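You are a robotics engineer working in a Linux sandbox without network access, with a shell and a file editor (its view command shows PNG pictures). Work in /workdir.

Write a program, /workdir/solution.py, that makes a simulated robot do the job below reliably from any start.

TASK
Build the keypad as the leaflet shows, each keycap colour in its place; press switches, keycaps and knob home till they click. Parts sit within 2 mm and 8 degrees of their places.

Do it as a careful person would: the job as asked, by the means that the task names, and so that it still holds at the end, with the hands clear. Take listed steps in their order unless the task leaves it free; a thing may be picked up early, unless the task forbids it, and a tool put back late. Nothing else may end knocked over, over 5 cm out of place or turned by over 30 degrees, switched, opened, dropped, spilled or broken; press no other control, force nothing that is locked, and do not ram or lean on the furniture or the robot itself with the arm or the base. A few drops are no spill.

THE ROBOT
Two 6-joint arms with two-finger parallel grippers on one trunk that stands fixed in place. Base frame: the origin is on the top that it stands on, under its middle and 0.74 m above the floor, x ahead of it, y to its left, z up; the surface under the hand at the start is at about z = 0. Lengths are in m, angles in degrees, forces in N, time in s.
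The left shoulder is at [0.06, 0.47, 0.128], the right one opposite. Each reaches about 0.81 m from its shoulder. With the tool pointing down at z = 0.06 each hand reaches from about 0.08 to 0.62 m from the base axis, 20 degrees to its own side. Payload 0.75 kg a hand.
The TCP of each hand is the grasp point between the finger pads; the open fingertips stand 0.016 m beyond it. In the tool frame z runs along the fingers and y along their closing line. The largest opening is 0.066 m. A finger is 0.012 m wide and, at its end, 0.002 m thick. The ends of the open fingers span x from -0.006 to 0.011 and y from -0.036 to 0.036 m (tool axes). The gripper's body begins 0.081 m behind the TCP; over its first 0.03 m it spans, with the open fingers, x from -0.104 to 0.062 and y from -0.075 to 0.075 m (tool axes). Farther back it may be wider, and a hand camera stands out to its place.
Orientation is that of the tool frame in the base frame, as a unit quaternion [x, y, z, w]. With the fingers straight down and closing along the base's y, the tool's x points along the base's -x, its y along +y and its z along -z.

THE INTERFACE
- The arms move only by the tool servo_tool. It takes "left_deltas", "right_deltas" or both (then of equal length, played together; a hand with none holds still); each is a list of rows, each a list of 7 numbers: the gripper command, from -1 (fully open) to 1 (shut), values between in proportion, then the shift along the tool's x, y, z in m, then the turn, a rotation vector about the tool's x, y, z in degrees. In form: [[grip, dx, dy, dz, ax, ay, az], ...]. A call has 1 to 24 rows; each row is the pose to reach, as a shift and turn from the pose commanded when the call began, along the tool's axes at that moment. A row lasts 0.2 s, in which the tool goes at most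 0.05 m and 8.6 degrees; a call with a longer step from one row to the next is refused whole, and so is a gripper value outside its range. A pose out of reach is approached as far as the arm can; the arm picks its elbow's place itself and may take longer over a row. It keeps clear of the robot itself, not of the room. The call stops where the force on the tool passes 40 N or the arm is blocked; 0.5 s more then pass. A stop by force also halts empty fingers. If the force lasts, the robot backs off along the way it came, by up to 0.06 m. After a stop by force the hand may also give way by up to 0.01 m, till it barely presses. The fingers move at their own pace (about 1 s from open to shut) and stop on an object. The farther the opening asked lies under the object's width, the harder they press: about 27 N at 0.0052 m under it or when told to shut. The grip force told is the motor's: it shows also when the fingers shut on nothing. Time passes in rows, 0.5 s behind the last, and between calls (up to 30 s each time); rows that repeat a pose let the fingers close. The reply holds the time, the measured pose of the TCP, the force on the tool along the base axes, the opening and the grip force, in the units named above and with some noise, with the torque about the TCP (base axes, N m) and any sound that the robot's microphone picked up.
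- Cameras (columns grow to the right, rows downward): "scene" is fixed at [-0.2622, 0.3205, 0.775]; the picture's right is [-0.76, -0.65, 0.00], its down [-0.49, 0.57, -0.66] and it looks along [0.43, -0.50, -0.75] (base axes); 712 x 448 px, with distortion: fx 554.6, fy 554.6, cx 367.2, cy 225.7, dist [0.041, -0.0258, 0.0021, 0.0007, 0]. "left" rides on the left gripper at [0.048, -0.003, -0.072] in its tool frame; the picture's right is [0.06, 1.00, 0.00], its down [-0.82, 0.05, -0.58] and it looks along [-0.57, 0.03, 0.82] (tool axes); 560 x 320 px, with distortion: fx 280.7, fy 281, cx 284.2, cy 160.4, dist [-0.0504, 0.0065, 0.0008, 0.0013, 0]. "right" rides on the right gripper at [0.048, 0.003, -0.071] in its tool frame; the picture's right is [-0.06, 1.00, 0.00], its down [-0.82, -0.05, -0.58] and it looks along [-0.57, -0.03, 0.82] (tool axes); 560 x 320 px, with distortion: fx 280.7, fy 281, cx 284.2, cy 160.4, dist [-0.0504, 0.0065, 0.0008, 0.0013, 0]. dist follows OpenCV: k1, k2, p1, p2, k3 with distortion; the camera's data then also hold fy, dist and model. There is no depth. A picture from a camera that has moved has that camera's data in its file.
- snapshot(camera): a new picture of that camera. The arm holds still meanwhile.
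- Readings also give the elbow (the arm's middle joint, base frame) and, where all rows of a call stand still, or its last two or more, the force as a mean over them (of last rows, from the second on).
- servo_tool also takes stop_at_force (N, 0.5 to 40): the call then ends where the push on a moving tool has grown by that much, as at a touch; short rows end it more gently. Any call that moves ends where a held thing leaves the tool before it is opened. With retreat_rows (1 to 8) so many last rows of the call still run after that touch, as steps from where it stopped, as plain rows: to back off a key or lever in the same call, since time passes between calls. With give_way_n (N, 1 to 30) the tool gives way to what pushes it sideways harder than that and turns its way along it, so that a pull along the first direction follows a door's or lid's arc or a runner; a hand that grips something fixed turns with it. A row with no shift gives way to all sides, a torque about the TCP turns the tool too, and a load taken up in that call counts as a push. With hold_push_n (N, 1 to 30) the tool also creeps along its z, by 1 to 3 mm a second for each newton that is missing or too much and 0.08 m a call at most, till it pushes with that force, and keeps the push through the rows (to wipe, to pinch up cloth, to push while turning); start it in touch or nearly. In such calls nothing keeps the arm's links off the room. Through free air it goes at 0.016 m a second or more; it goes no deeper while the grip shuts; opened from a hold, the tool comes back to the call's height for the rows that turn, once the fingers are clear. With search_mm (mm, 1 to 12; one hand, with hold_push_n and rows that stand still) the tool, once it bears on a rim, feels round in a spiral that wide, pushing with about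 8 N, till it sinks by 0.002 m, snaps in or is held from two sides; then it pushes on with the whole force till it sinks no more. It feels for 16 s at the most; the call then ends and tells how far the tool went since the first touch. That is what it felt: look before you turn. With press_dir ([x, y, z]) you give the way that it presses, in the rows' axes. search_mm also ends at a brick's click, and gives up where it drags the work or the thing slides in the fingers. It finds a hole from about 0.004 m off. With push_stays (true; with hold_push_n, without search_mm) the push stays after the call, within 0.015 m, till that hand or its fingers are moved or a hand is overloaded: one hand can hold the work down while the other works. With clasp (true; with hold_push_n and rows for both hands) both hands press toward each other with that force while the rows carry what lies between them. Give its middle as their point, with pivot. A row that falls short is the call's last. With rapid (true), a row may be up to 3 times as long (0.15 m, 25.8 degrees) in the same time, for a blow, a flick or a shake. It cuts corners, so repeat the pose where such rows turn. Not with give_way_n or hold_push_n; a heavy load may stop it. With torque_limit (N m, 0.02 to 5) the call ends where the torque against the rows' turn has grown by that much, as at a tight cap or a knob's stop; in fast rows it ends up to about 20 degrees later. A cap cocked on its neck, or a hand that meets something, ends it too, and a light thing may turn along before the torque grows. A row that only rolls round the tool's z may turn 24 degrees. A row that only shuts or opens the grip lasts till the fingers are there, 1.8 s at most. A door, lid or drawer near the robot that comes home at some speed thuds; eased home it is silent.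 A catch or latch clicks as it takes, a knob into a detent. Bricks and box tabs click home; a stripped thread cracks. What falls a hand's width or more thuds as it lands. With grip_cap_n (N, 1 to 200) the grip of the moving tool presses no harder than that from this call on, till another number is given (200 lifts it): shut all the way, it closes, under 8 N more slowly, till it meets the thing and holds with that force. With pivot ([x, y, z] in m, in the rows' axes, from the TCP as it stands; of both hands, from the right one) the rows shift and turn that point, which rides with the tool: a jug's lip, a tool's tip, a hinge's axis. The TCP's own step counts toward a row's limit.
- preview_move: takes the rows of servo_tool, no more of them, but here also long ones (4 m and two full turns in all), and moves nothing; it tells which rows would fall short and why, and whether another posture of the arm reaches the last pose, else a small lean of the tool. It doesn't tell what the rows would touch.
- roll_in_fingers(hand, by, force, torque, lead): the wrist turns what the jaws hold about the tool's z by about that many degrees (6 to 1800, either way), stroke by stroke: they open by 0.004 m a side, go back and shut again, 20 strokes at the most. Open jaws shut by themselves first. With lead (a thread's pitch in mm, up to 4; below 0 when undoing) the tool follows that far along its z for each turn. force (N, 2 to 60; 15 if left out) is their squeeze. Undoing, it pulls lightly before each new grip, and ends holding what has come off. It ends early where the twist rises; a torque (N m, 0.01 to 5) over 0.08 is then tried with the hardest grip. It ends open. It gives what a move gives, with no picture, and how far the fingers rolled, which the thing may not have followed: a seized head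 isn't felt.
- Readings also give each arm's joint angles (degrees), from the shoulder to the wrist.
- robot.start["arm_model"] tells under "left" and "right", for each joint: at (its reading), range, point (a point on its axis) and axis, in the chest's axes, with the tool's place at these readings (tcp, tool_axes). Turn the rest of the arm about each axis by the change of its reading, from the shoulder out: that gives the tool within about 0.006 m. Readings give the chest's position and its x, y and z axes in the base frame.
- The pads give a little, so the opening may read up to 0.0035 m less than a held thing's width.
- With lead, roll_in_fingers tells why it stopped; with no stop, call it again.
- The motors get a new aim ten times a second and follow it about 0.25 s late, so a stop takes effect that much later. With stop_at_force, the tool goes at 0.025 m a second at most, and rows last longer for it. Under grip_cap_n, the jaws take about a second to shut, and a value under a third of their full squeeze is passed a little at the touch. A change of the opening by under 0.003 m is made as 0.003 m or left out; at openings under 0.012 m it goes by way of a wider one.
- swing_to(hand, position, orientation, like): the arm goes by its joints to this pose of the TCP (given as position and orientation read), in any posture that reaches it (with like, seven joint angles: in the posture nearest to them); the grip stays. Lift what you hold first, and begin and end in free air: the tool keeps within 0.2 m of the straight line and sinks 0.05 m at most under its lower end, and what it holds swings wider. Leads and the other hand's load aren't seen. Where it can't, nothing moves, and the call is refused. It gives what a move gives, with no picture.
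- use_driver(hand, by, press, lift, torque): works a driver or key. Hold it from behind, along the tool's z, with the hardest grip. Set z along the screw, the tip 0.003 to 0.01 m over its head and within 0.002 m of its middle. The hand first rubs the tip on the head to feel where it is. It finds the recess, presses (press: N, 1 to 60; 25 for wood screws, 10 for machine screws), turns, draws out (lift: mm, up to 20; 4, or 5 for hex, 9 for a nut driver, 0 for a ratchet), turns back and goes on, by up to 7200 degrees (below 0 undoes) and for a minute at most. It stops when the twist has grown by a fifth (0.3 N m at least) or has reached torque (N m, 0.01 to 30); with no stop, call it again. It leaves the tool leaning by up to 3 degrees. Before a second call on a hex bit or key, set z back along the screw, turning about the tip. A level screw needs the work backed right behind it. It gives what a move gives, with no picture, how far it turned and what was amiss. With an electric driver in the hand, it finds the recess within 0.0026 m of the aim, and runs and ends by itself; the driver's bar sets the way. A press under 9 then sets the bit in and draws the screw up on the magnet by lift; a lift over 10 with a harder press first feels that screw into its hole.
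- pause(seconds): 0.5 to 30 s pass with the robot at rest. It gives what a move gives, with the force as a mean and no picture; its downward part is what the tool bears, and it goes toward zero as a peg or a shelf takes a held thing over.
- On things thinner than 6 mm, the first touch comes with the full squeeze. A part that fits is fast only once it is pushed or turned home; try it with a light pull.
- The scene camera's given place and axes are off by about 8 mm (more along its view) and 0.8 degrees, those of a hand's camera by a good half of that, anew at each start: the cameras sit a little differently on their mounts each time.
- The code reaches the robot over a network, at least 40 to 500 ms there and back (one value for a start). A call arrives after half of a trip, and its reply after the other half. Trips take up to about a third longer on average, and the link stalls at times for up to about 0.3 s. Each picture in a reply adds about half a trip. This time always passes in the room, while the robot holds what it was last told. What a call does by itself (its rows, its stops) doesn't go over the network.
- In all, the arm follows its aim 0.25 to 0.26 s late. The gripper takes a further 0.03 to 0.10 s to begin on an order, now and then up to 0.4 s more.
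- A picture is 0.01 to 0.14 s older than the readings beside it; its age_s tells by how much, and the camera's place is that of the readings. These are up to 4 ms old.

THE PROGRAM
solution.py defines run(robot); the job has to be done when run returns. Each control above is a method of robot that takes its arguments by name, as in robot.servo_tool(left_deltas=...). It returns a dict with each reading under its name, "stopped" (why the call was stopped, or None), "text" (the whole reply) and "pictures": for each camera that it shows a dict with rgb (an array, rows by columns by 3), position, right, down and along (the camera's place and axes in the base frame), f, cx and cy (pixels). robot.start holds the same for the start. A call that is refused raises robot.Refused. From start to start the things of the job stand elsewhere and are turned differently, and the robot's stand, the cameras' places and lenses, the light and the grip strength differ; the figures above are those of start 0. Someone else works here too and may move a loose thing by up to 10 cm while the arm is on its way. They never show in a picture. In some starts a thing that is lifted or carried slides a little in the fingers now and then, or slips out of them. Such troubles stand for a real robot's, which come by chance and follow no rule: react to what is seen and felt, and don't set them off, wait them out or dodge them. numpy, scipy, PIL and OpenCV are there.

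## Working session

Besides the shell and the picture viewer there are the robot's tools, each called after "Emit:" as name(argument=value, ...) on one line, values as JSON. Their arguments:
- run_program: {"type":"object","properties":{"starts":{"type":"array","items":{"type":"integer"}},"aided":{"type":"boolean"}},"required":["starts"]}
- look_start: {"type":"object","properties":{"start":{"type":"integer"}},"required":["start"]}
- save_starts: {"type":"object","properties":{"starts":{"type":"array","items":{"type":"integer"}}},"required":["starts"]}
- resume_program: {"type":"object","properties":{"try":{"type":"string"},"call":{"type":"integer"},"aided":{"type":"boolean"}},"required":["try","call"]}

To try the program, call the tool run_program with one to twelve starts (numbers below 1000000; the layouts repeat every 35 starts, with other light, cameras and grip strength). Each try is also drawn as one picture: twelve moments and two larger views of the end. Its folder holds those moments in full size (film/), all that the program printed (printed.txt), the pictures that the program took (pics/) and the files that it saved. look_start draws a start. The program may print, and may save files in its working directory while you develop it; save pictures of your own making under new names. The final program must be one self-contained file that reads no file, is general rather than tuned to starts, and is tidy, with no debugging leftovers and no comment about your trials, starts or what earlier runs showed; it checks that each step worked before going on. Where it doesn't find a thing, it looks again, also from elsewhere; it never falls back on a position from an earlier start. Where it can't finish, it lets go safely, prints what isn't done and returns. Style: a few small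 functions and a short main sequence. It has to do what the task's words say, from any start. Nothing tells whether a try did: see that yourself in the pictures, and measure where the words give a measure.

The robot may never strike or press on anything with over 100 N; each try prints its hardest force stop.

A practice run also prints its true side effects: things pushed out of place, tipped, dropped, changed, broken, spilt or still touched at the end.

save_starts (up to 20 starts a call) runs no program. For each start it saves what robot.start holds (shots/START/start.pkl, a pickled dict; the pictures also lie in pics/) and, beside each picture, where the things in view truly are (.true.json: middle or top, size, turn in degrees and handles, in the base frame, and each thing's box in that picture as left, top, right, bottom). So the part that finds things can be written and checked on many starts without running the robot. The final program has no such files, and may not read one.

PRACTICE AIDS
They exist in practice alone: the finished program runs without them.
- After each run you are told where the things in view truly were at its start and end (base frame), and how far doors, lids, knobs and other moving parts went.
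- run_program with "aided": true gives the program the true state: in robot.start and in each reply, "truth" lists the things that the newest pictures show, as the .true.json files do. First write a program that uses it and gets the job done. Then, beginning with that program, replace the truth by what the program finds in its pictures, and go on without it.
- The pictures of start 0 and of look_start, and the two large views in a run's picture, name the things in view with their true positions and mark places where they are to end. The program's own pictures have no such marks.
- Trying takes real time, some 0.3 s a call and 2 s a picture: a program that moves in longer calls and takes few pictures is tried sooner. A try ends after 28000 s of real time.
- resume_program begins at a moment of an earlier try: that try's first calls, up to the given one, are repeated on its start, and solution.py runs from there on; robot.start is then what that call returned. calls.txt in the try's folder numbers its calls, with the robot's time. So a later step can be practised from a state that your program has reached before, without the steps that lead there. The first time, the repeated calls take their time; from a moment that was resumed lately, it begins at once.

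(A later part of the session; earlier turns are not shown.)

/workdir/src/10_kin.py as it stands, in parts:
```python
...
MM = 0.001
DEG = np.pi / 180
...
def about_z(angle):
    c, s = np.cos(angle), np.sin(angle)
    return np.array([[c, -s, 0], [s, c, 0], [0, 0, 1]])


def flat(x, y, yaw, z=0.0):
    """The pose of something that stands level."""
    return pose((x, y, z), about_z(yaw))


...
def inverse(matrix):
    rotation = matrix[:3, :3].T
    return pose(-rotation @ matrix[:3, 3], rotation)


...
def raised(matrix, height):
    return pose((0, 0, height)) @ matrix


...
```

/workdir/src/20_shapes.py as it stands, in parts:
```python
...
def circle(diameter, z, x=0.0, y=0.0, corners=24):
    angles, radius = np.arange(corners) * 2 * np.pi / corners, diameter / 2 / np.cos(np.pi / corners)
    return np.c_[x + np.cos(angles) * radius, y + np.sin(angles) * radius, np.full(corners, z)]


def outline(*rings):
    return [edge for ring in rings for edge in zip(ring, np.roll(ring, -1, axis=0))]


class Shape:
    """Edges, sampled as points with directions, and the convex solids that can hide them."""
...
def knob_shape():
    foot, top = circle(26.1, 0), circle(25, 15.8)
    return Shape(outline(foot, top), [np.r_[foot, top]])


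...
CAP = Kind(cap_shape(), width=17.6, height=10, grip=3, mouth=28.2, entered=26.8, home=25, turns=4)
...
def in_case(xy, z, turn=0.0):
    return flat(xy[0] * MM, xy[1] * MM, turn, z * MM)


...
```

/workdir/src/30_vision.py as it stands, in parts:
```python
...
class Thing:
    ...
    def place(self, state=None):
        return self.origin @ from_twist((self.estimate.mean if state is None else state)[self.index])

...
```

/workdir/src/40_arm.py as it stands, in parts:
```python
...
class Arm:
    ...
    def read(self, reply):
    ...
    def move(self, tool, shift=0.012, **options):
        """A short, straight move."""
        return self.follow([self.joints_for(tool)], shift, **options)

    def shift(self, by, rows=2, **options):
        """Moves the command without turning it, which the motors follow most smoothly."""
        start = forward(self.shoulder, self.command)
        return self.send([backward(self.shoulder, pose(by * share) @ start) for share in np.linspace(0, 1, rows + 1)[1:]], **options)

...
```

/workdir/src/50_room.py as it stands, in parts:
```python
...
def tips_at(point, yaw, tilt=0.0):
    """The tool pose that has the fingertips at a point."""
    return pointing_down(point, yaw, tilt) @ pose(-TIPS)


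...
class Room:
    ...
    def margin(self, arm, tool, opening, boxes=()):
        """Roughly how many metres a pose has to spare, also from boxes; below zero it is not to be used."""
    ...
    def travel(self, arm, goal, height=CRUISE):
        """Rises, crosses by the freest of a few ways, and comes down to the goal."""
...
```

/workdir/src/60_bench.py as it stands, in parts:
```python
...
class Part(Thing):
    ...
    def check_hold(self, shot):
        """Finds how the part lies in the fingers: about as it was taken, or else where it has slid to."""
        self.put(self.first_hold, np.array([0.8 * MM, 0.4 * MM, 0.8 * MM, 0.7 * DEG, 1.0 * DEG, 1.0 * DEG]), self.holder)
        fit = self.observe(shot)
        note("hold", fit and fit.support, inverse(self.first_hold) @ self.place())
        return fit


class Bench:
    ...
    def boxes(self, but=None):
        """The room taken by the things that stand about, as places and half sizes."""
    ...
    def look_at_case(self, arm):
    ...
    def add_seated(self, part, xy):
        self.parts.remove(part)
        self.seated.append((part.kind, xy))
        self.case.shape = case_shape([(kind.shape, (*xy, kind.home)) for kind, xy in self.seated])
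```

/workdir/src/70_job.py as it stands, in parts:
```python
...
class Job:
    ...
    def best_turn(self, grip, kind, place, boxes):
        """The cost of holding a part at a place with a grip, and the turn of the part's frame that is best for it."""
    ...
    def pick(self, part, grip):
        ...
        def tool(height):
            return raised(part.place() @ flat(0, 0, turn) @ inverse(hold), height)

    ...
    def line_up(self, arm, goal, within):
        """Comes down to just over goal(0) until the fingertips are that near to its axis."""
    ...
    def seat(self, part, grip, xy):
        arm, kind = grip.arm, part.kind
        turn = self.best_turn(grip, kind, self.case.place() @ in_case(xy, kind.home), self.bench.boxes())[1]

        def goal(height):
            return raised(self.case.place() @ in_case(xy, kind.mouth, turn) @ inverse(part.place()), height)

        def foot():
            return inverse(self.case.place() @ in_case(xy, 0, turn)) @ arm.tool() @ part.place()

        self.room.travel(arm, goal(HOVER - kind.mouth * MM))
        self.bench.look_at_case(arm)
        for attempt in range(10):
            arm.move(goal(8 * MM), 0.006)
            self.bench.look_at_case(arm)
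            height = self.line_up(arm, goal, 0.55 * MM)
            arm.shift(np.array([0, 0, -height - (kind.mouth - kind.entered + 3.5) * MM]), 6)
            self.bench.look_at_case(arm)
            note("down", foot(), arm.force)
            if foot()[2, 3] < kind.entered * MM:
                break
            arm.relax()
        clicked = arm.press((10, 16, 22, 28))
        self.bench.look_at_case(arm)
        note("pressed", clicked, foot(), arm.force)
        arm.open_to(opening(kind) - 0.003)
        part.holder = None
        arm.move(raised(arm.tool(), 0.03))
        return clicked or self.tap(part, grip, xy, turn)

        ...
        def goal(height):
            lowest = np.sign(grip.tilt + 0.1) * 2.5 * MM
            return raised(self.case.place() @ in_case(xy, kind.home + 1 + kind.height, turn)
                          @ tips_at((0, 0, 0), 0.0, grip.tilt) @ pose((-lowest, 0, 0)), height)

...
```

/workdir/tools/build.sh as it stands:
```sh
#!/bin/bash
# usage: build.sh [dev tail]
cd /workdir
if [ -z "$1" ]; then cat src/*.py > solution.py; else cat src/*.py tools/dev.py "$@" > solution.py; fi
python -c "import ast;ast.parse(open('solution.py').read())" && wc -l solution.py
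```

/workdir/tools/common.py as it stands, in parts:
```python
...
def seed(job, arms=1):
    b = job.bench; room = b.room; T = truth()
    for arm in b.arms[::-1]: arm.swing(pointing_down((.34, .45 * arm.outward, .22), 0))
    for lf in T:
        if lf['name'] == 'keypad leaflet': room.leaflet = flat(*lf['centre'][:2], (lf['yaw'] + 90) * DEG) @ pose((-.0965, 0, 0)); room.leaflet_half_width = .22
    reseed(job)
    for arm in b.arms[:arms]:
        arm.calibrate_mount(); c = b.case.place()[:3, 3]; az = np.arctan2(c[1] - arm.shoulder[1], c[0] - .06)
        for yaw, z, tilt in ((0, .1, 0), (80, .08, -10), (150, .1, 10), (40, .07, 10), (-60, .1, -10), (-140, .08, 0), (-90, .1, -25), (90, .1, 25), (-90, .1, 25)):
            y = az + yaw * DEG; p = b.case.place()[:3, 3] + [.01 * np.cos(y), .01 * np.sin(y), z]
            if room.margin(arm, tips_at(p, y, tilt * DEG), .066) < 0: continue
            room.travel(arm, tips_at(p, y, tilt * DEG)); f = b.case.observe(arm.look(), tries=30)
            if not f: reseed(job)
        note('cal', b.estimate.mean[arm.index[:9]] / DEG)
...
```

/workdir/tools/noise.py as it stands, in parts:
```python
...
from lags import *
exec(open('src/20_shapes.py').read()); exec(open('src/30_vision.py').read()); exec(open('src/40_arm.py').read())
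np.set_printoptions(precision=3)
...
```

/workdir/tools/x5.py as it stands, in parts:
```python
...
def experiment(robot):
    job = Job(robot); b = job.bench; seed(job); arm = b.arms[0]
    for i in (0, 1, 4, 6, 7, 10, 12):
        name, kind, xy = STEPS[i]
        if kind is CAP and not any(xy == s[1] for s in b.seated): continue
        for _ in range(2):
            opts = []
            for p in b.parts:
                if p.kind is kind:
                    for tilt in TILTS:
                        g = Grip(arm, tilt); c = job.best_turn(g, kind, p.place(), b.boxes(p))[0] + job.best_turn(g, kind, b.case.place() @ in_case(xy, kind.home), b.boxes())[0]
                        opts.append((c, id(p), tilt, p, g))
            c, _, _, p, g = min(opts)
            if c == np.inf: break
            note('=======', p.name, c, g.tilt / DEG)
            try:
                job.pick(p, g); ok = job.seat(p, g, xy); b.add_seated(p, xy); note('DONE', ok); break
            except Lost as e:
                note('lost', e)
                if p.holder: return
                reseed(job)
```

Emit:
run_program(starts=[10,11,34], aided=true)

```text
start 10: the program ran to its end; ended at 95 s after 53 calls; force stops 0; side effects: none; picture: runs/015_start10/film.png
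truly, at the start (base frame, m): keypad case middle [0.276, -0.117, 0.016], turned 20.0 degrees; key switch middle [0.38, -0.088, 0.008], turned -156.0 degrees; red keycap middle [0.285, -0.373, 0.005], turned 144.0 degrees; key switch middle [0.317, 0.031, 0.008], turned -173.0 degrees; yellow keycap middle [0.272, -0.457, 0.005], turned -30.0 degrees; key switch middle [0.467, -0.051, 0.008], turned -112.0 degrees; green keycap middle [0.418, -0.138, 0.005], turned -105.0 degrees; key switch middle [0.251, -0.014, 0.008], turned 37.0 degrees; blue keycap middle [0.319, -0.218, 0.005], turned -91.0 degrees; key switch middle [0.144, 0.053, 0.008], turned -106.0 degrees; white keycap middle [0.145, -0.214, 0.005], turned -141.0 degrees; key switch middle [0.326, -0.026, 0.008], turned 39.0 degrees; purple keycap middle [0.469, -0.212, 0.005], turned 16.0 degrees; volume knob middle [0.387, 0.016, 0.008], turned 62.0 degrees; blue timer module middle [0.333, 0.26, 0.006], turned -82.0 degrees; red power module middle [0.273, 0.26, 0.008], turned -96.0 degrees
truly, at the end (base frame, m): keypad case middle [0.276, -0.117, 0.016], turned 20.0 degrees; key switch middle [0.38, -0.088, 0.008], turned -156.0 degrees; red keycap middle [0.285, -0.373, 0.005], turned 144.0 degrees; key switch middle [0.317, 0.031, 0.008], turned -173.0 degrees; yellow keycap middle [0.272, -0.457, 0.005], turned -30.0 degrees; key switch middle [0.467, -0.051, 0.008], turned -112.0 degrees; green keycap middle [0.418, -0.138, 0.005], turned -105.0 degrees; key switch middle [0.251, -0.014, 0.008], turned 37.0 degrees; blue keycap middle [0.319, -0.218, 0.005], turned -91.0 degrees; key switch middle [0.144, 0.053, 0.008], turned -106.0 degrees; white keycap middle [0.145, -0.214, 0.005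], turned -141.0 degrees; key switch middle [0.326, -0.026, 0.008], turned 39.0 degrees; purple keycap middle [0.469, -0.212, 0.005], turned 16.0 degrees; volume knob middle [0.319, -0.112, 0.029], turned -41.0 degrees; round buzzer middle [0.333, 0.335, 0.006], turned -90.0 degrees; black sleeve middle [0.388, 0.335, 0.01], turned 90.0 degrees
  30   58.6 cal [ 0.34  0.21 -0.06 -1.95  0.95 -4.39 -0.77  0.61  0.43]
  30   58.6 ======= knob 3.98 36.00
  38   70.0 hold 0.96 [-1.29 -0.01  0.41] rpy [0.01 0.9  0.  ]
  40   75.9 hold 1.00 [-1.54 -0.    0.47] rpy [0.39 0.88 0.  ]
  40   75.9 case 0.99 259 [ 0.47 -0.46 -1.23]
  42   78.0 hold 1.00 [-1.48 -0.01  0.45] rpy [0.36 0.83 0.  ]
  42   78.0 case 0.98 258 [-0.15 -0.1   0.22]
  44   82.0 line [0.48 0.64 1.17]
  46   85.5 line [-0.13 -0.3   0.52]
  48   87.4 hold 0.96 [-1.47  0.04  0.46] rpy [0.34 0.81 0.  ]
  48   87.4 case 0.83 166 [-0.    0.02  0.18]
  48   87.4 down [ 0.1  -0.87 23.73] rpy [-0.26 -0.1   0.  ] [1.6 4.2 5. ]
  49   89.3    push [ 7.  11.5 18.7] [ 315.4 -116.4   27. ] [ -9.78 108.43] 0.03 heard: snap
  51   90.6 hold 1.00 [-1.71  0.11  0.57] rpy [0.53 1.14 0.01]
  51   90.6 case 0.84 163 [0.04 0.03 0.06]
  51   90.6 pressed True [-0.11 -0.95 21.58] rpy [-0.19  0.35 -0.1 ] [ 1.1  3.1 -2.2]
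  53   94.6 DONE True

start 11: the program ran to its end; ended at 183 s after 111 calls; force stops 0; side effects: none; picture: runs/015_start11/film.png
truly, at the start (base frame, m): keypad case middle [0.337, -0.03, 0.016], turned -98.0 degrees; key switch middle [0.161, -0.176, 0.008], turned -149.0 degrees; red keycap middle [0.234, -0.158, 0.005], turned 59.0 degrees; key switch middle [0.247, 0.139, 0.008], turned 72.0 degrees; yellow keycap middle [0.386, -0.203, 0.005], turned 138.0 degrees; key switch middle [0.215, 0.072, 0.008], turned 88.0 degrees; green keycap middle [0.18, -0.375, 0.005], turned -17.0 degrees; key switch middle [0.385, 0.123, 0.008], turned -78.0 degrees; blue keycap middle [0.174, -0.083, 0.005], turned 141.0 degrees; key switch middle [0.175, 0.07, 0.008], turned -137.0 degrees; white keycap middle [0.188, -0.219, 0.005], turned 62.0 degrees; key switch middle [0.249, 0.055, 0.008], turned -10.0 degrees; purple keycap middle [0.238, -0.338, 0.005], turned 160.0 degrees; volume knob middle [0.333, -0.281, 0.008], turned 2.0 degrees; brass thumb nut middle [0.395, 0.27, 0.007], turned -90.0 degrees; black sleeve middle [0.338, 0.28, 0.01], turned 90.0 degrees
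truly, at the end (base frame, m): keypad case middle [0.337, -0.03, 0.016], turned -98.0 degrees; key switch middle [0.32, -0.007, 0.021], turned 82.0 degrees; red keycap middle [0.32, -0.007, 0.03], turned 81.0 degrees; key switch middle [0.247, 0.139, 0.008], turned 72.0 degrees; yellow keycap middle [0.386, -0.203, 0.005], turned 138.0 degrees; key switch middle [0.215, 0.072, 0.008], turned 88.0 degrees; green keycap middle [0.18, -0.375, 0.005], turned -17.0 degrees; key switch middle [0.385, 0.123, 0.008], turned -78.0 degrees; blue keycap middle [0.174, -0.083, 0.005], turned 141.0 degrees; key switch middle [0.175, 0.07, 0.008], turned -137.0 degrees; white keycap middle [0.188, -0.219, 0.005], turned 62.0 degrees; key switch middle [0.249, 0.055, 0.008], turned -10.0 degrees; purple keycap middle [0.238, -0.338, 0.005], turned 160.0 degrees; volume knob middle [0.321, -0.07, 0.029], turned 21.0 degrees; black sleeve middle [0.338, 0.335, 0.01], turned 90.0 degrees; round buzzer middle [0.283, 0.335, 0.006], turned -90.0 degrees
.17]
  47   86.5 down [ 0.27 -0.23 14.3 ] rpy [0.1  0.52 0.23] [-0.6 -0.5  6.4]
  48   88.5    push [-3.5 -6.6 10.9] [319.4  -9.1  19.7] [ 1.03 71.11] 0.01 heard: snap
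  50   89.8 hold 0.79 [ 0.31 -0.04 -0.02] rpy [-0.09  0.34  0.16]
  50   89.8 case 0.88 117 [-0.03  0.12  0.12]
  50   89.8 pressed True [ 0.53 -0.17 13.06] rpy [0.14 0.37 0.18] [ 7.8 12.   1.8]
  52   93.2 DONE True
  52   93.2 ======= red keycap 0.04 0.00
  61  107.7 hold 0.88 [ 0.21 -0.05 -0.8 ] rpy [ 0.01 -0.21  0.05]
  63  111.4 hold 0.81 [-0.08 -0.08 -0.33] rpy [ 0.08  0.47 -0.42]
  63  111.4 case 0.80 113 [-0.7   0.49 -0.66]
  65  113.4 hold 0.97 [-0.09 -0.06 -0.39] rpy [-0.02  0.49  0.09]
  65  113.4 case 0.76 108 [-0.15 -0.36  0.32]
  67  117.1 line [0.92 0.77 2.04]
  69  120.8 line [-0.46 -0.9  -2.4 ]
  71  124.4 line [-0.19  0.85  1.61]
  73  128.0 line [0.71 0.61 1.15]
  75  131.4 line [-0.88  0.    1.54]
  77  135.1 line [-0.63 -0.5  -1.22]
  79  137.0 hold 0.84 [ 0.21 -0.14 -0.75] rpy [-0.09  0.04  0.3 ]
  79  137.0 case 0.82 111 [ 0.23 -0.22 -0.12]
  79  137.0 down [ 0.23  0.12 26.09] rpy [-0.   -0.59 -0.19] [ 3.5  7.5 11.9]
  80  139.1    push [ -6.2 -10.5   9.7] [320.2 -10.5  28.2] [ 1.11 72.44] 0.02 heard: snap
  82  140.4 hold 0.71 [-1.41  0.03  1.03] rpy [ 0.08  0.11 -0.28]
  82  140.4 case 0.87 109 [0.11 0.32 0.25]
  82  140.4 pressed True [-1.63  0.19 27.16] rpy [ 0.09 -0.54 -0.83] [5.2 8.1 1.1]
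  84  143.7 DONE True
  84  143.7 ======= knob 0.02 0.00
  92  154.8 hold 1.00 [ 0.37 -0.04 -0.21] rpy [-0.08  1.05 -0.  ]
  94  158.6 hold 0.91 [ 0.18 -0.03  0.83] rpy [-0.12 -3.09  0.  ]
  94  158.6 case 0.94 160 [-0.92  1.38  1.17]
  96  160.6 hold 0.95 [0.19 0.11 0.12] rpy [-0.07  1.07 -0.  ]
  96  160.6 case 0.91 157 [-0.4   0.04 -0.37]
  98  164.6 line [ 0.56  0.03 -1.33]
 100  168.2 line [-0.64 -0.09  0.12]
 102  171.8 line [-0.14  0.22  0.23]
 104  173.7 hold 0.91 [0.27 0.02 0.58] rpy [-0.11 -3.16  0.  ]
 104  173.7 case 0.88 149 [ 0.18 -0.01  0.11]
 104  173.7 down [ 0.79  0.57 25.09] rpy [ 0.33 -4.45 -0.19] [1.  3.3 5. ]
 105  175.6    push [ 0.3  3.1 10.1] [319.3 -74.   26.7] [ 1.09 63.  ] 0.03 
 106  176.7    push [ 4.3  6.  14.3] [319.2 -74.   26.3] [ 1.11 62.88] 0.03 
 107  177.8    push [ 5.8 12.4 16.9] [318.9 -74.   25.3] [ 0.91 62.78] 0.03 heard: snap
 109  179.3 hold 0.86 [0.35 0.07 0.59] rpy [-0.07 -2.51 -0.  ]
 109  179.3 case 0.89 149 [0.09 0.12 0.08]
 109  179.3 pressed True [ 0.81  0.74 21.78] rpy [ 0.06 -3.81  0.03] [ 2.3  2.7 -2.5]
 111  182.7 DONE True

start 34: the program ran to its end; ended at 99 s after 64 calls; force stops 0; side effects: none; picture: runs/015_start34/film.png
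truly, at the start (base frame, m): keypad case middle [0.328, -0.227, 0.016], turned -90.0 degrees; key switch middle [0.448, -0.06, 0.008], turned 18.0 degrees; red keycap middle [0.245, -0.34, 0.005], turned -75.0 degrees; key switch middle [0.249, -0.002, 0.008], turned 46.0 degrees; yellow keycap middle [0.171, -0.127, 0.005], turned -34.0 degrees; key switch middle [0.324, -0.02, 0.008], turned 29.0 degrees; green keycap middle [0.216, -0.172, 0.005], turned -169.0 degrees; key switch middle [0.463, -0.28, 0.008], turned 159.0 degrees; blue keycap middle [0.323, -0.33, 0.005], turned 101.0 degrees; key switch middle [0.425, -0.275, 0.008], turned -141.0 degrees; white keycap middle [0.348, -0.459, 0.005], turned 77.0 degrees; key switch middle [0.378, -0.083, 0.008], turned -92.0 degrees; purple keycap middle [0.194, -0.299, 0.005], turned 31.0 degrees; volume knob middle [0.325, -0.11, 0.008], turned -79.0 degrees; red power module middle [0.273, 0.16, 0.008], turned -96.0 degrees; blue timer module middle [0.333, 0.16, 0.006], turned -82.0 degrees
truly, at the end (base frame, m): keypad case middle [0.327, -0.228, 0.016], turned -91.0 degrees; key switch middle [0.448, -0.06, 0.008], turned 18.0 degrees; red keycap middle [0.245, -0.34, 0.005], turned -75.0 degrees; key switch middle [0.249, -0.002, 0.008], turned 46.0 degrees; yellow keycap middle [0.171, -0.127, 0.005], turned -34.0 degrees; key switch middle [0.324, -0.02, 0.008], turned 29.0 degrees; green keycap middle [0.216, -0.172, 0.005], turned -169.0 degrees; key switch middle [0.463, -0.28, 0.008], turned 159.0 degrees; blue keycap middle [0.323, -0.33, 0.005], turned 101.0 degrees; key switch middle [0.425, -0.275, 0.008], turned -141.0 degrees; white keycap middle [0.348, -0.459, 0.005], turned 77.0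 degrees; key switch middle [0.378, -0.083, 0.008], turned -92.0 degrees; purple keycap middle [0.194, -0.299, 0.005], turned 31.0 degrees; volume knob middle [0.317, -0.269, 0.029], turned -91.0 degrees; clock base middle [0.303, 0.41, 0.024], turned -90.0 degrees; keypad leaflet middle [0.612, -0.199, 0.133], turned -90.0 degrees
  30   52.9 cal [ 0.32 -0.03  0.09 -0.84 -1.41 -1.11 -1.27  0.01  0.43]
  30   52.9 ======= knob 0.03 0.00
  38   65.2 hold 0.96 [ 1.04 -0.08 -1.33] rpy [-0.03 -1.69 -0.  ]
  40   68.3 hold 0.84 [ 1.02 -0.04 -1.9 ] rpy [-0.29  2.32 -0.01]
  40   68.3 case 0.91 130 [ 0.51 -0.67 -1.01]
  42   69.9 hold 0.92 [ 0.97 -0.02 -1.36] rpy [-0.1  -1.55  0.  ]
  42   69.9 case 0.89 140 [-0.05 -0.21  0.39]
  44   74.0 line [-0.32  0.06 -0.11]
  46   75.8 hold 0.80 [ 0.42 -0.06 -1.24] rpy [-0.21  1.8  -0.  ]
  46   75.8 case 0.81 110 [-0.12 -0.09 -0.2 ]
  46   75.8 down [ 0.47  1.02 27.65] rpy [-0.12  2.85 -0.62] [ 0.1  2.2 14.8]
  49   78.9 hold 0.88 [ 0.46 -0.07 -1.58] rpy [0.14 2.73 0.  ]
  49   78.9 case 0.82 126 [ 0.13 -0.33  0.06]
  51   82.3 line [-0.95 -0.96 -1.27]
  53   86.0 line [ 0.62  1.38 -0.3 ]
  55   89.0 line [0.25 0.05 1.54]
  57   90.8 hold 0.92 [ 0.23 -0.07 -0.98] rpy [0.37 2.99 0.01]
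  57   90.8 case 0.83 111 [ 0.21 -0.18  0.31]
  57   90.8 down [ 0.36  1.05 25.07] rpy [0.42 0.07 0.09] [0.8 0.4 9.7]
  58   92.2    push [ 1.7  0.4 11.3] [ 321.6 -268.4   28.7] [ 0.2  52.12] 0.02 
  59   93.2    push [ 3.2  2.3 15.2] [ 321.4 -268.6   28.5] [ 0.2  52.09] 0.02 
  60   94.2    push [ 4.9  4.9 22.3] [ 321.8 -268.3   27.6] [ 0.2 51.9] 0.02 heard: snap
  62   95.4 hold 0.92 [ 0.58 -0.22 -0.42] rpy [ 0.15  0.17 -0.  ]
  62   95.4 case 0.73 90 [ 0.13 -0.66 -0.22]
  62   95.4 pressed True [-0.16  0.84 22.11] rpy [-0.16 -2.6   0.11] [-4.2 -4.6 -8. ]
  64   99.2 DONE True
```

```bash
cd /workdir; python - <<'E'
s=open('src/20_shapes.py').read()
s=s.replace('''    foot, top = circle(26.1, 0), circle(25, 15.8)
    return Shape(outline(foot, top), [np.r_[foot, top]])''','''    foot, shoulder, top = circle(26.1, 0), circle(26, 15.2), circle(24.5, 16)
    return Shape(outline(foot, shoulder, top), [np.r_[foot, shoulder, top]])''')
open('src/20_shapes.py','w').write(s)
s=open('src/70_job.py').read()
s=s.replace("in_case(xy, kind.home), self.bench.boxes())","in_case(xy, kind.home + 4), self.bench.boxes())")
open('src/70_job.py','w').write(s)
s=open('src/60_bench.py').read()
s=s.replace("0.7 * DEG, 1.0 * DEG, 1.0 * DEG","0.3 * DEG, 0.3 * DEG, 1.0 * DEG")
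open('src/60_bench.py','w').write(s)
s=open('tools/x5.py').read()
s=s.replace("kind.home)","kind.home + 4)")
s=s.replace("job.pick(p, g); ok","job.pick(p, g)\n                if kind is CAP and g.tilt == 0 and i == 6: pokes(job, p, g, xy)\n                ok")
s+='''
def pokes(job, part, grip, xy):
    global note
    arm, kind = grip.arm, part.kind; b = job.bench; rng = np.random.default_rng(1); loud = note
    turn = job.best_turn(grip, kind, b.case.place() @ in_case(xy, kind.home + 4), b.boxes())[1]
    foot = lambda: inverse(b.case.place() @ in_case(xy, 0, turn)) @ arm.tool() @ part.place()
    off = np.zeros(2); goal = lambda h: raised(b.case.place() @ in_case(xy + off, kind.mouth, turn) @ inverse(part.place()), h)
    job.room.travel(arm, goal(.019)); b.look_at_case(arm); note = lambda *a: 0
    for i in range(18):
        off = rng.normal(0, .8, 2); arm.move(goal(.008), .004); b.look_at_case(arm); h = job.line_up(arm, goal, .0013); pre = foot()[:3, 3] / MM; f0 = arm.force[2]
        arm.shift(np.array([0, 0, -h - 4.5 * MM]), 6); mid = foot()[:3, 3] / MM; b.look_at_case(arm)
        loud('POKE', pre, mid, foot()[:3, 3] / MM, 'F', f0, arm.force[2], 'hold', (inverse(part.first_hold) @ part.place())[:3, 3] / MM)
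        if arm.clicks > len(b.seated): break
    note = loud
'''
s=s.replace("    for i in (0, 1, 4, 6","    if job.room.leaflet_half_width > .3: job.room.leaflet = flat(.42, 0, 0)\n    for i in (0, 1, 4, 6")
s+='''
_exp = experiment
def experiment(robot):
    try: _exp(robot)
    finally: print('.' * 1500)
'''
open('tools/x5.py','w').write(s)
E
tools/build.sh tools/common.py tools/x5.py; for s in 25 29 32 26; do python tools/mock.py $s 2>&1 | grep "====\|Error"; done
```

```text
1032 solution.py
  15   20.0 ======= switch 4.79 42.00
  38   51.4 ======= switch 1.69 -29.00
  62   85.6 ======= switch 1.82 -29.00
  83  114.1 ======= red keycap 4.50 42.00
 119  169.7 ======= yellow keycap 1.36 -29.00
 155  218.9 ======= blue keycap 1.37 -29.00
 189  262.5 ======= knob 0.24 -8.00
  10    7.9 ======= switch 3.90 36.00
  34   44.8 ======= red keycap 3.54 36.00
  16   22.1 ======= switch 0.36 -8.00
  51   70.1 ======= switch 1.28 -22.00
  76  108.4 ======= switch 1.35 -22.00
 101  143.5 ======= blue keycap 0.58 -8.00
 122  171.4 ======= red keycap 1.13 -22.00
 146  201.2 ======= purple keycap 1.02 -22.00
 181  249.9 ======= knob 0.96 -22.00
  30   53.5 ======= switch 0.05 0.00
  64   98.8 ======= switch 0.08 0.00
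  87  129.7 ======= switch 0.11 0.00
 123  177.1 ======= white keycap 0.05 0.00
 152  213.6 ======= blue keycap 0.05 0.00
 174  242.4 ======= green keycap 0.10 0.00
 195  269.7 ======= knob 0.61 -15.00
```

```bash
cd /workdir; python - <<'E'
s=open('tools/common.py').read()
a=s.index("        for yaw, z, tilt in"); b=s.index("            room.travel(arm, tips_at(p")
s=s[:a]+'''        rng = np.random.default_rng(0); n = 0
        for _ in range(500):
            y = rng.uniform(-np.pi, np.pi); tilt = rng.uniform(-25, 25); z = rng.uniform(.07, .13); p = b.case.place()[:3, 3] + [0, 0, z] + about_z(y) @ ((z * np.tan((20 + tilt) * DEG) - .02) * -1 * -1 * .6, 0, 0) * np.array([1, 1, 0]) * -1 * -1
            p = b.case.place()[:3, 3] + [0, 0, z] - about_z(y) @ (z * np.tan((20 + tilt) * DEG) * .8, 0, 0)
            if n == 7 or room.margin(arm, tips_at(p, y, tilt * DEG), .066) < 0: continue
            n += 1
'''+s[b:]
s=s.replace("; p = b.case.place()[:3, 3] + [0, 0, z] + about_z(y) @ ((z * np.tan((20 + tilt) * DEG) - .02) * -1 * -1 * .6, 0, 0) * np.array([1, 1, 0]) * -1 * -1","")
open('tools/common.py','w').write(s)
E
tools/build.sh tools/common.py tools/x5.py; for s in 29; do python tools/mock.py $s 2>&1 | grep "====\|Error"; done
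```

```text
1035 solution.py
  21   24.8 ======= switch 3.90 36.00
  44   53.8 ======= red keycap 3.54 36.00
```

Emit:
run_program(starts=[26,34,25,32], aided=true)

```text
start 26: the program ran to its end; ended at 469 s after 351 calls; force stops 0; side effects: none; picture: runs/016_start26/film.png
truly, at the start (base frame, m): keypad case middle [0.307, -0.191, 0.016], turned -81.0 degrees; key switch middle [0.367, -0.385, 0.008], turned 22.0 degrees; red keycap middle [0.141, -0.252, 0.005], turned -141.0 degrees; key switch middle [0.393, -0.219, 0.008], turned -42.0 degrees; yellow keycap middle [0.381, 0.014, 0.005], turned 97.0 degrees; key switch middle [0.386, -0.131, 0.008], turned -153.0 degrees; green keycap middle [0.228, -0.126, 0.005], turned -42.0 degrees; key switch middle [0.267, -0.407, 0.008], turned -22.0 degrees; blue keycap middle [0.282, -0.315, 0.005], turned -61.0 degrees; key switch middle [0.306, 0.166, 0.008], turned 28.0 degrees; white keycap middle [0.256, -0.36, 0.005], turned -55.0 degrees; key switch middle [0.156, -0.162, 0.008], turned 1.0 degrees; purple keycap middle [0.464, -0.302, 0.005], turned 88.0 degrees; volume knob middle [0.185, -0.441, 0.008], turned -174.0 degrees; blue timer module middle [0.333, 0.21, 0.006], turned -82.0 degrees; red power module middle [0.273, 0.21, 0.008], turned -96.0 degrees
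truly, at the end (base frame, m): keypad case middle [0.307, -0.191, 0.016], turned -81.0 degrees; key switch middle [0.284, -0.173, 0.021], turned 99.0 degrees; red keycap middle [0.141, -0.252, 0.005], turned -141.0 degrees; key switch middle [0.393, -0.219, 0.008], turned -42.0 degrees; yellow keycap middle [0.381, 0.014, 0.005], turned 97.0 degrees; key switch middle [0.386, -0.131, 0.008], turned -153.0 degrees; green keycap middle [0.284, -0.173, 0.03], turned -82.0 degrees; key switch middle [0.323, -0.167, 0.021], turned 99.0 degrees; blue keycap middle [0.32, -0.142, 0.03], turned 9.0 degrees; key switch middle [0.306, 0.166, 0.008], turned 28.0 degrees; white keycap middle [0.323, -0.167, 0.03], turned 9.0 degrees; key switch middle [0.32, -0.142, 0.021], turned -81.0 degrees; purple keycap middle [0.464, -0.302, 0.005], turned 88.0 degrees; volume knob middle [0.303, -0.234, 0.029], turned -141.0 degrees; gold cover plate middle [0.423, 0.46, 0.014], turned -88.0 degrees; round buzzer middle [0.333, 0.285, 0.006], turned -90.0 degrees
 [-0.4 -1.5 -1.5]
 327  437.5 DONE True
 327  437.5 ======= knob 0.61 -15.00
 335  448.3 hold 0.78 [ 0.72  0.06 -0.95] rpy [0.03 0.11 0.  ]
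 337  452.2 hold 0.78 [ 0.56 -0.03 -0.33] rpy [0.07 0.2  0.  ]
 337  452.2 case 0.97 113 [ 0.16 -1.01 -1.14]
 339  454.0 hold 0.73 [ 0.61 -0.11 -0.23] rpy [-0.04  0.12 -0.  ]
 339  454.0 case 0.98 119 [ 0.01 -0.04 -0.11]
 341  457.8 line [1.23 1.44 0.57]
 343  460.9 line [-0.2  -0.13  0.  ]
 345  462.7 hold 0.76 [ 0.59 -0.07 -0.32] rpy [ 0.01  0.16 -0.  ]
 345  462.7 case 0.97 113 [0.13 0.15 0.2 ]
 345  462.7 down [-0.11  0.5  23.78] rpy [ 0.08 -0.53 -0.03] [1.2 2.3 4.4]
 346  464.2    push [ 1.8  3.  14.6] [ 299.9 -238.2   27.4] [ 1.2 68.7] 0.03 
 347  465.0    push [ 2.6  1.6 21.8] [ 299.9 -237.9   26.2] [ 1.2  68.42] 0.03 heard: snap
 349  466.0 hold 0.76 [ 0.56  0.03 -0.27] rpy [0.04 0.3  0.  ]
 349  466.0 case 0.97 113 [-0.15  0.11  0.16]
 349  466.0 pressed True [ 0.04  0.81 21.8 ] rpy [ 0.19 -0.64  0.01] [1.  0.5 0.7]
 351  469.1 DONE True
............................................................................................................................................................................................................................................................................................................................................................................................................................................................................................................................................................................................................................................................................................................................................................................................................................................................................................................................................................................................................................................................................................................................................................................................................................................................................................................................................................................................................................................................................................................................................................

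start 34: the program ran to its end; ended at 497 s after 365 calls; force stops 0; side effects: none; picture: runs/016_start34/film.png
truly, at the start (base frame, m): keypad case middle [0.328, -0.227, 0.016], turned -90.0 degrees; key switch middle [0.448, -0.06, 0.008], turned 18.0 degrees; red keycap middle [0.245, -0.34, 0.005], turned -75.0 degrees; key switch middle [0.249, -0.002, 0.008], turned 46.0 degrees; yellow keycap middle [0.171, -0.127, 0.005], turned -34.0 degrees; key switch middle [0.324, -0.02, 0.008], turned 29.0 degrees; green keycap middle [0.216, -0.172, 0.005], turned -169.0 degrees; key switch middle [0.463, -0.28, 0.008], turned 159.0 degrees; blue keycap middle [0.323, -0.33, 0.005], turned 101.0 degrees; key switch middle [0.425, -0.275, 0.008], turned -141.0 degrees; white keycap middle [0.348, -0.459, 0.005], turned 77.0 degrees; key switch middle [0.378, -0.083, 0.008], turned -92.0 degrees; purple keycap middle [0.194, -0.299, 0.005], turned 31.0 degrees; volume knob middle [0.325, -0.11, 0.008], turned -79.0 degrees; red power module middle [0.273, 0.16, 0.008], turned -96.0 degrees; blue timer module middle [0.333, 0.16, 0.006], turned -82.0 degrees
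truly, at the end (base frame, m): keypad case middle [0.328, -0.227, 0.016], turned -90.0 degrees; key switch middle [0.448, -0.06, 0.008], turned 18.0 degrees; red keycap middle [0.245, -0.34, 0.005], turned -75.0 degrees; key switch middle [0.348, -0.18, 0.021], turned 90.0 degrees; yellow keycap middle [0.348, -0.205, 0.03], turned 0.0 degrees; key switch middle [0.348, -0.205, 0.021], turned 90.0 degrees; green keycap middle [0.216, -0.172, 0.005], turned -169.0 degrees; key switch middle [0.463, -0.28, 0.008], turned 159.0 degrees; blue keycap middle [0.308, -0.206, 0.03], turned 180.0 degrees; key switch middle [0.425, -0.275, 0.008], turned -141.0 degrees; white keycap middle [0.348, -0.18, 0.03], turned -180.0 degrees; key switch middle [0.308, -0.206, 0.021], turned -90.0 degrees; purple keycap middle [0.194, -0.299, 0.005], turned 31.0 degrees; volume knob middle [0.319, -0.269, 0.029], turned -89.0 degrees; clock base middle [0.303, 0.41, 0.024], turned -90.0 degrees; keypad leaflet middle [0.612, -0.199, 0.133], turned -90.0 degrees
7  473.2 line [-0.82 -0.74  2.88]
 349  476.2 line [-0.38  0.99  0.66]
 351  479.8 line [ 1.   -0.09  0.63]
 353  483.0 line [ 0.89 -0.04  0.62]
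 355  486.5 line [-0.39  0.73  0.08]
 357  488.3 hold 0.82 [-0.16 -0.14  0.46] rpy [ 0.01 -0.03  0.  ]
 357  488.3 case 0.83 110 [ 0.14  0.1  -0.18]
 357  488.3 down [ 0.01  0.68 24.17] rpy [-0.03 -0.38  0.06] [1.2 0.8 5.8]
 358  489.9    push [ 3.4  4.1 11.4] [ 320.2 -267.8   28.2] [ 0.92 54.89] 0.02 
 359  490.7    push [ 4.2  6.3 14.4] [ 320.2 -267.8   28.2] [ 1.   54.89] 0.02 
 360  491.5    push [ 8.  10.1 22.2] [ 320.  -267.9   27.9] [ 1.1  54.79] 0.02 
 361  492.3    push [ 8.2  8.4 22.1] [ 320.  -268.1   27.1] [ 1.09 54.49] 0.02 
 362  493.5    push [ 3.5  5.  -2. ] [ 319.7 -268.    26.3] [ 1.19 54.4 ] 0.02 heard: snap
 363  493.5 hold 0.88 [ 0.14 -0.2   1.61] rpy [-0.05  0.07 -0.  ]
 363  493.5 case 0.80 95 [ 0.12 -0.05  0.13]
 363  493.5 pressed True [ 0.24  0.9  21.76] rpy [ 0.29 -0.43  0.45] [ 3.5  5.  -2. ]
 365  497.0 DONE True
............................................................................................................................................................................................................................................................................................................................................................................................................................................................................................................................................................................................................................................................................................................................................................................................................................................................................................................................................................................................................................................................................................................................................................................................................................................................................................................................................................................................................................................................................................................................................................

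start 25: the program ran to its end; ended at 304 s after 236 calls; force stops 4, the hardest at 49 N; side effects: none; picture: runs/016_start25/film.png
truly, at the start (base frame, m): keypad case middle [0.065, -0.159, 0.016], turned -2.0 degrees; key switch middle [0.252, -0.147, 0.008], turned 112.0 degrees; red keycap middle [0.218, -0.395, 0.005], turned -171.0 degrees; key switch middle [0.138, 0.102, 0.008], turned -26.0 degrees; yellow keycap middle [0.317, -0.119, 0.005], turned 143.0 degrees; key switch middle [0.258, 0.074, 0.008], turned -48.0 degrees; green keycap middle [0.297, -0.257, 0.005], turned -124.0 degrees; key switch middle [0.167, -0.212, 0.008], turned 164.0 degrees; blue keycap middle [0.141, -0.284, 0.005], turned 152.0 degrees; key switch middle [0.228, -0.08, 0.008], turned 29.0 degrees; white keycap middle [0.074, -0.011, 0.005], turned -165.0 degrees; key switch middle [0.344, 0.059, 0.008], turned -111.0 degrees; purple keycap middle [0.367, -0.171, 0.005], turned -18.0 degrees; volume knob middle [0.227, -0.224, 0.008], turned 136.0 degrees; clock leaflet middle [0.517, 0.51, 0.133], turned -90.0 degrees; brass thumb nut middle [0.345, 0.33, 0.007], turned -90.0 degrees
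truly, at the end (base frame, m): keypad case middle [0.066, -0.159, 0.016], turned -2.0 degrees; key switch middle [0.138, 0.102, 0.008], turned -26.0 degrees; yellow keycap middle [0.044, -0.178, 0.03], turned 89.0 degrees; key switch middle [0.258, 0.074, 0.008], turned -48.0 degrees; key switch middle [0.045, -0.138, 0.021], turned 88.0 degrees; blue keycap middle [0.045, -0.138, 0.03], turned 90.0 degrees; white keycap middle [0.074, -0.011, 0.005], turned -165.0 degrees; key switch middle [0.344, 0.059, 0.008], turned -111.0 degrees; purple keycap middle [0.367, -0.171, 0.005], turned -18.0 degrees; volume knob middle [0.107, -0.17, 0.029], turned 119.0 degrees; clock leaflet middle [0.517, 0.51, 0.133], turned -90.0 degrees; brass thumb nut middle [0.345, 0.33, 0.007], turned -90.0 degrees; black sleeve middle [0.288, 0.335, 0.01], turned 90.0 degrees; black sleeve middle [0.288, 0.28, 0.01], turned 90.0 degrees; brass thumb nut middle [0.345, 0.27, 0.007], turned -90.0 degrees; blue timer module middle [0.233, 0.26, 0.006], turned -82.0 degrees
 288.2 hold 0.82 [ 0.11 -0.05  0.34] rpy [-0.02  0.34 -0.  ]
 222  288.2 case 0.88 114 [ 0.2  -0.02 -0.04]
 224  291.4 line [-0.18 -1.41  1.02]
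 226  294.4 line [-0.12  0.08 -0.89]
 228  296.1 hold 0.90 [ 0.12 -0.09  0.37] rpy [-0.05  0.27 -0.  ]
 228  296.1 case 0.93 111 [ 0.22 -0.29  0.06]
 228  296.1 down [-0.38  0.1  24.95] rpy [ 0.02 -0.12 -0.5 ] [0.9 2.8 6.5]
 229  297.5    push [-1.2  5.7 12.8] [ 108.1 -167.5   27.1] [ 9.58 62.99] 0.03 
 230  298.4    push [-4.2  2.5 18.3] [ 108.1 -167.6   27. ] [ 9.28 62.97] 0.03 
 231  299.2    push [-4.5  9.4 21.9] [ 108.3 -167.5   26.5] [ 9.09 62.8 ] 0.03 
 232  299.9    push [-5.9  7.4 21.8] [ 108.3 -167.7   25.6] [ 8.42 62.5 ] 0.03 
 233  301.1    push [ 1.5  3.6 -4.9] [ 108.1 -167.5   24.5] [ 8.3  62.31] 0.03 heard: snap
 234  301.1 hold 0.72 [ 0.09 -0.13  1.2 ] rpy [-0.07 -0.03 -0.  ]
 234  301.1 case 0.93 107 [ 0.06 -0.29 -0.06]
 234  301.1 pressed True [-0.05 -0.08 20.66] rpy [-0.53 -1.4   1.15] [ 1.5  3.6 -4.9]
 236  304.0 DONE True
............................................................................................................................................................................................................................................................................................................................................................................................................................................................................................................................................................................................................................................................................................................................................................................................................................................................................................................................................................................................................................................................................................................................................................................................................................................................................................................................................................................................................................................................................................................................................................

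start 32: the program ran to its end; ended at 487 s after 317 calls; force stops 0; side effects: none; picture: runs/016_start32/film.png
truly, at the start (base frame, m): keypad case middle [0.134, -0.007, 0.016], turned -119.0 degrees; key switch middle [0.215, -0.218, 0.008], turned 134.0 degrees; red keycap middle [0.249, -0.134, 0.005], turned 109.0 degrees; key switch middle [0.27, 0.089, 0.008], turned 99.0 degrees; yellow keycap middle [0.334, -0.07, 0.005], turned -24.0 degrees; key switch middle [0.399, -0.002, 0.008], turned -52.0 degrees; green keycap middle [0.334, 0.013, 0.005], turned 26.0 degrees; key switch middle [0.37, -0.262, 0.008], turned -118.0 degrees; blue keycap middle [0.295, -0.163, 0.005], turned 59.0 degrees; key switch middle [0.35, 0.066, 0.008], turned -168.0 degrees; white keycap middle [0.291, -0.332, 0.005], turned -103.0 degrees; key switch middle [0.208, 0.117, 0.008], turned -176.0 degrees; purple keycap middle [0.208, -0.29, 0.005], turned -174.0 degrees; volume knob middle [0.351, -0.2, 0.008], turned 79.0 degrees; blue timer module middle [0.283, 0.26, 0.006], turned -82.0 degrees; black sleeve middle [0.338, 0.28, 0.01], turned 90.0 degrees
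truly, at the end (base frame, m): keypad case middle [0.134, -0.008, 0.016], turned -119.0 degrees; key switch middle [0.174, 0.022, 0.021], turned 61.0 degrees; red keycap middle [0.174, 0.022, 0.03], turned 61.0 degrees; key switch middle [0.27, 0.089, 0.008], turned 99.0 degrees; yellow keycap middle [0.334, -0.07, 0.005], turned -24.0 degrees; key switch middle [0.399, -0.002, 0.008], turned -52.0 degrees; green keycap middle [0.334, 0.013, 0.005], turned 26.0 degrees; key switch middle [0.37, -0.262, 0.008], turned -118.0 degrees; blue keycap middle [0.127, 0.02, 0.03], turned -29.0 degrees; key switch middle [0.35, 0.066, 0.008], turned -168.0 degrees; white keycap middle [0.291, -0.332, 0.005], turned -103.0 degrees; key switch middle [0.127, 0.02, 0.021], turned -119.0 degrees; purple keycap middle [0.208, -0.29, 0.005], turned -174.0 degrees; volume knob middle [0.104, -0.04, 0.029], turned 0.0 degrees; gold cover plate middle [0.373, 0.51, 0.014], turned -88.0 degrees; black sleeve middle [0.338, 0.335, 0.01], turned 90.0 degrees
ne [-0.08  0.56  0.83]
 297  456.0 hold 0.93 [-1.18  0.03  0.02] rpy [-0.01 -0.09  0.  ]
 297  456.0 case 0.95 117 [-0.13  0.24 -0.06]
 297  456.0 down [-0.05  1.5  31.21] rpy [0.19 0.21 0.02] [ 1.4 -0.7 17.3]
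 300  459.3 hold 0.90 [-1.18  0.06  0.08] rpy [-0.02 -0.07  0.  ]
 300  459.3 case 0.96 120 [ 0.24  0.02 -0.11]
 302  463.4 line [ 0.49 -0.32  0.62]
 304  466.9 line [ 1.31  0.49 -0.45]
 306  470.4 line [-0.9   0.94 -0.63]
 308  473.9 line [0.53 1.   1.4 ]
 310  477.4 line [-0.69 -0.46  1.08]
 312  479.4 hold 1.00 [-1.18  0.06  0.09] rpy [-0.02 -0.09  0.  ]
 312  479.4 case 0.94 114 [-0.18  0.35  0.11]
 312  479.4 down [-0.03  1.03 23.66] rpy [ 0.32 -0.11 -0.24] [1.1 2.8 4.9]
 313  481.6    push [ 0.5 11.1 15. ] [104.9 -35.   26.6] [17.   67.72] 0.03 heard: snap
 315  482.9 hold 0.94 [-1.    0.01  0.07] rpy [-0.01 -0.07  0.  ]
 315  482.9 case 0.96 115 [ 0.1  -0.06 -0.12]
 315  482.9 pressed True [ 0.51  0.88 21.68] rpy [ 0.44 -1.01  0.3 ] [-1.1 -1.6 -4.1]
 317  486.5 DONE True
............................................................................................................................................................................................................................................................................................................................................................................................................................................................................................................................................................................................................................................................................................................................................................................................................................................................................................................................................................................................................................................................................................................................................................................................................................................................................................................................................................................................................................................................................................................................................................
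```

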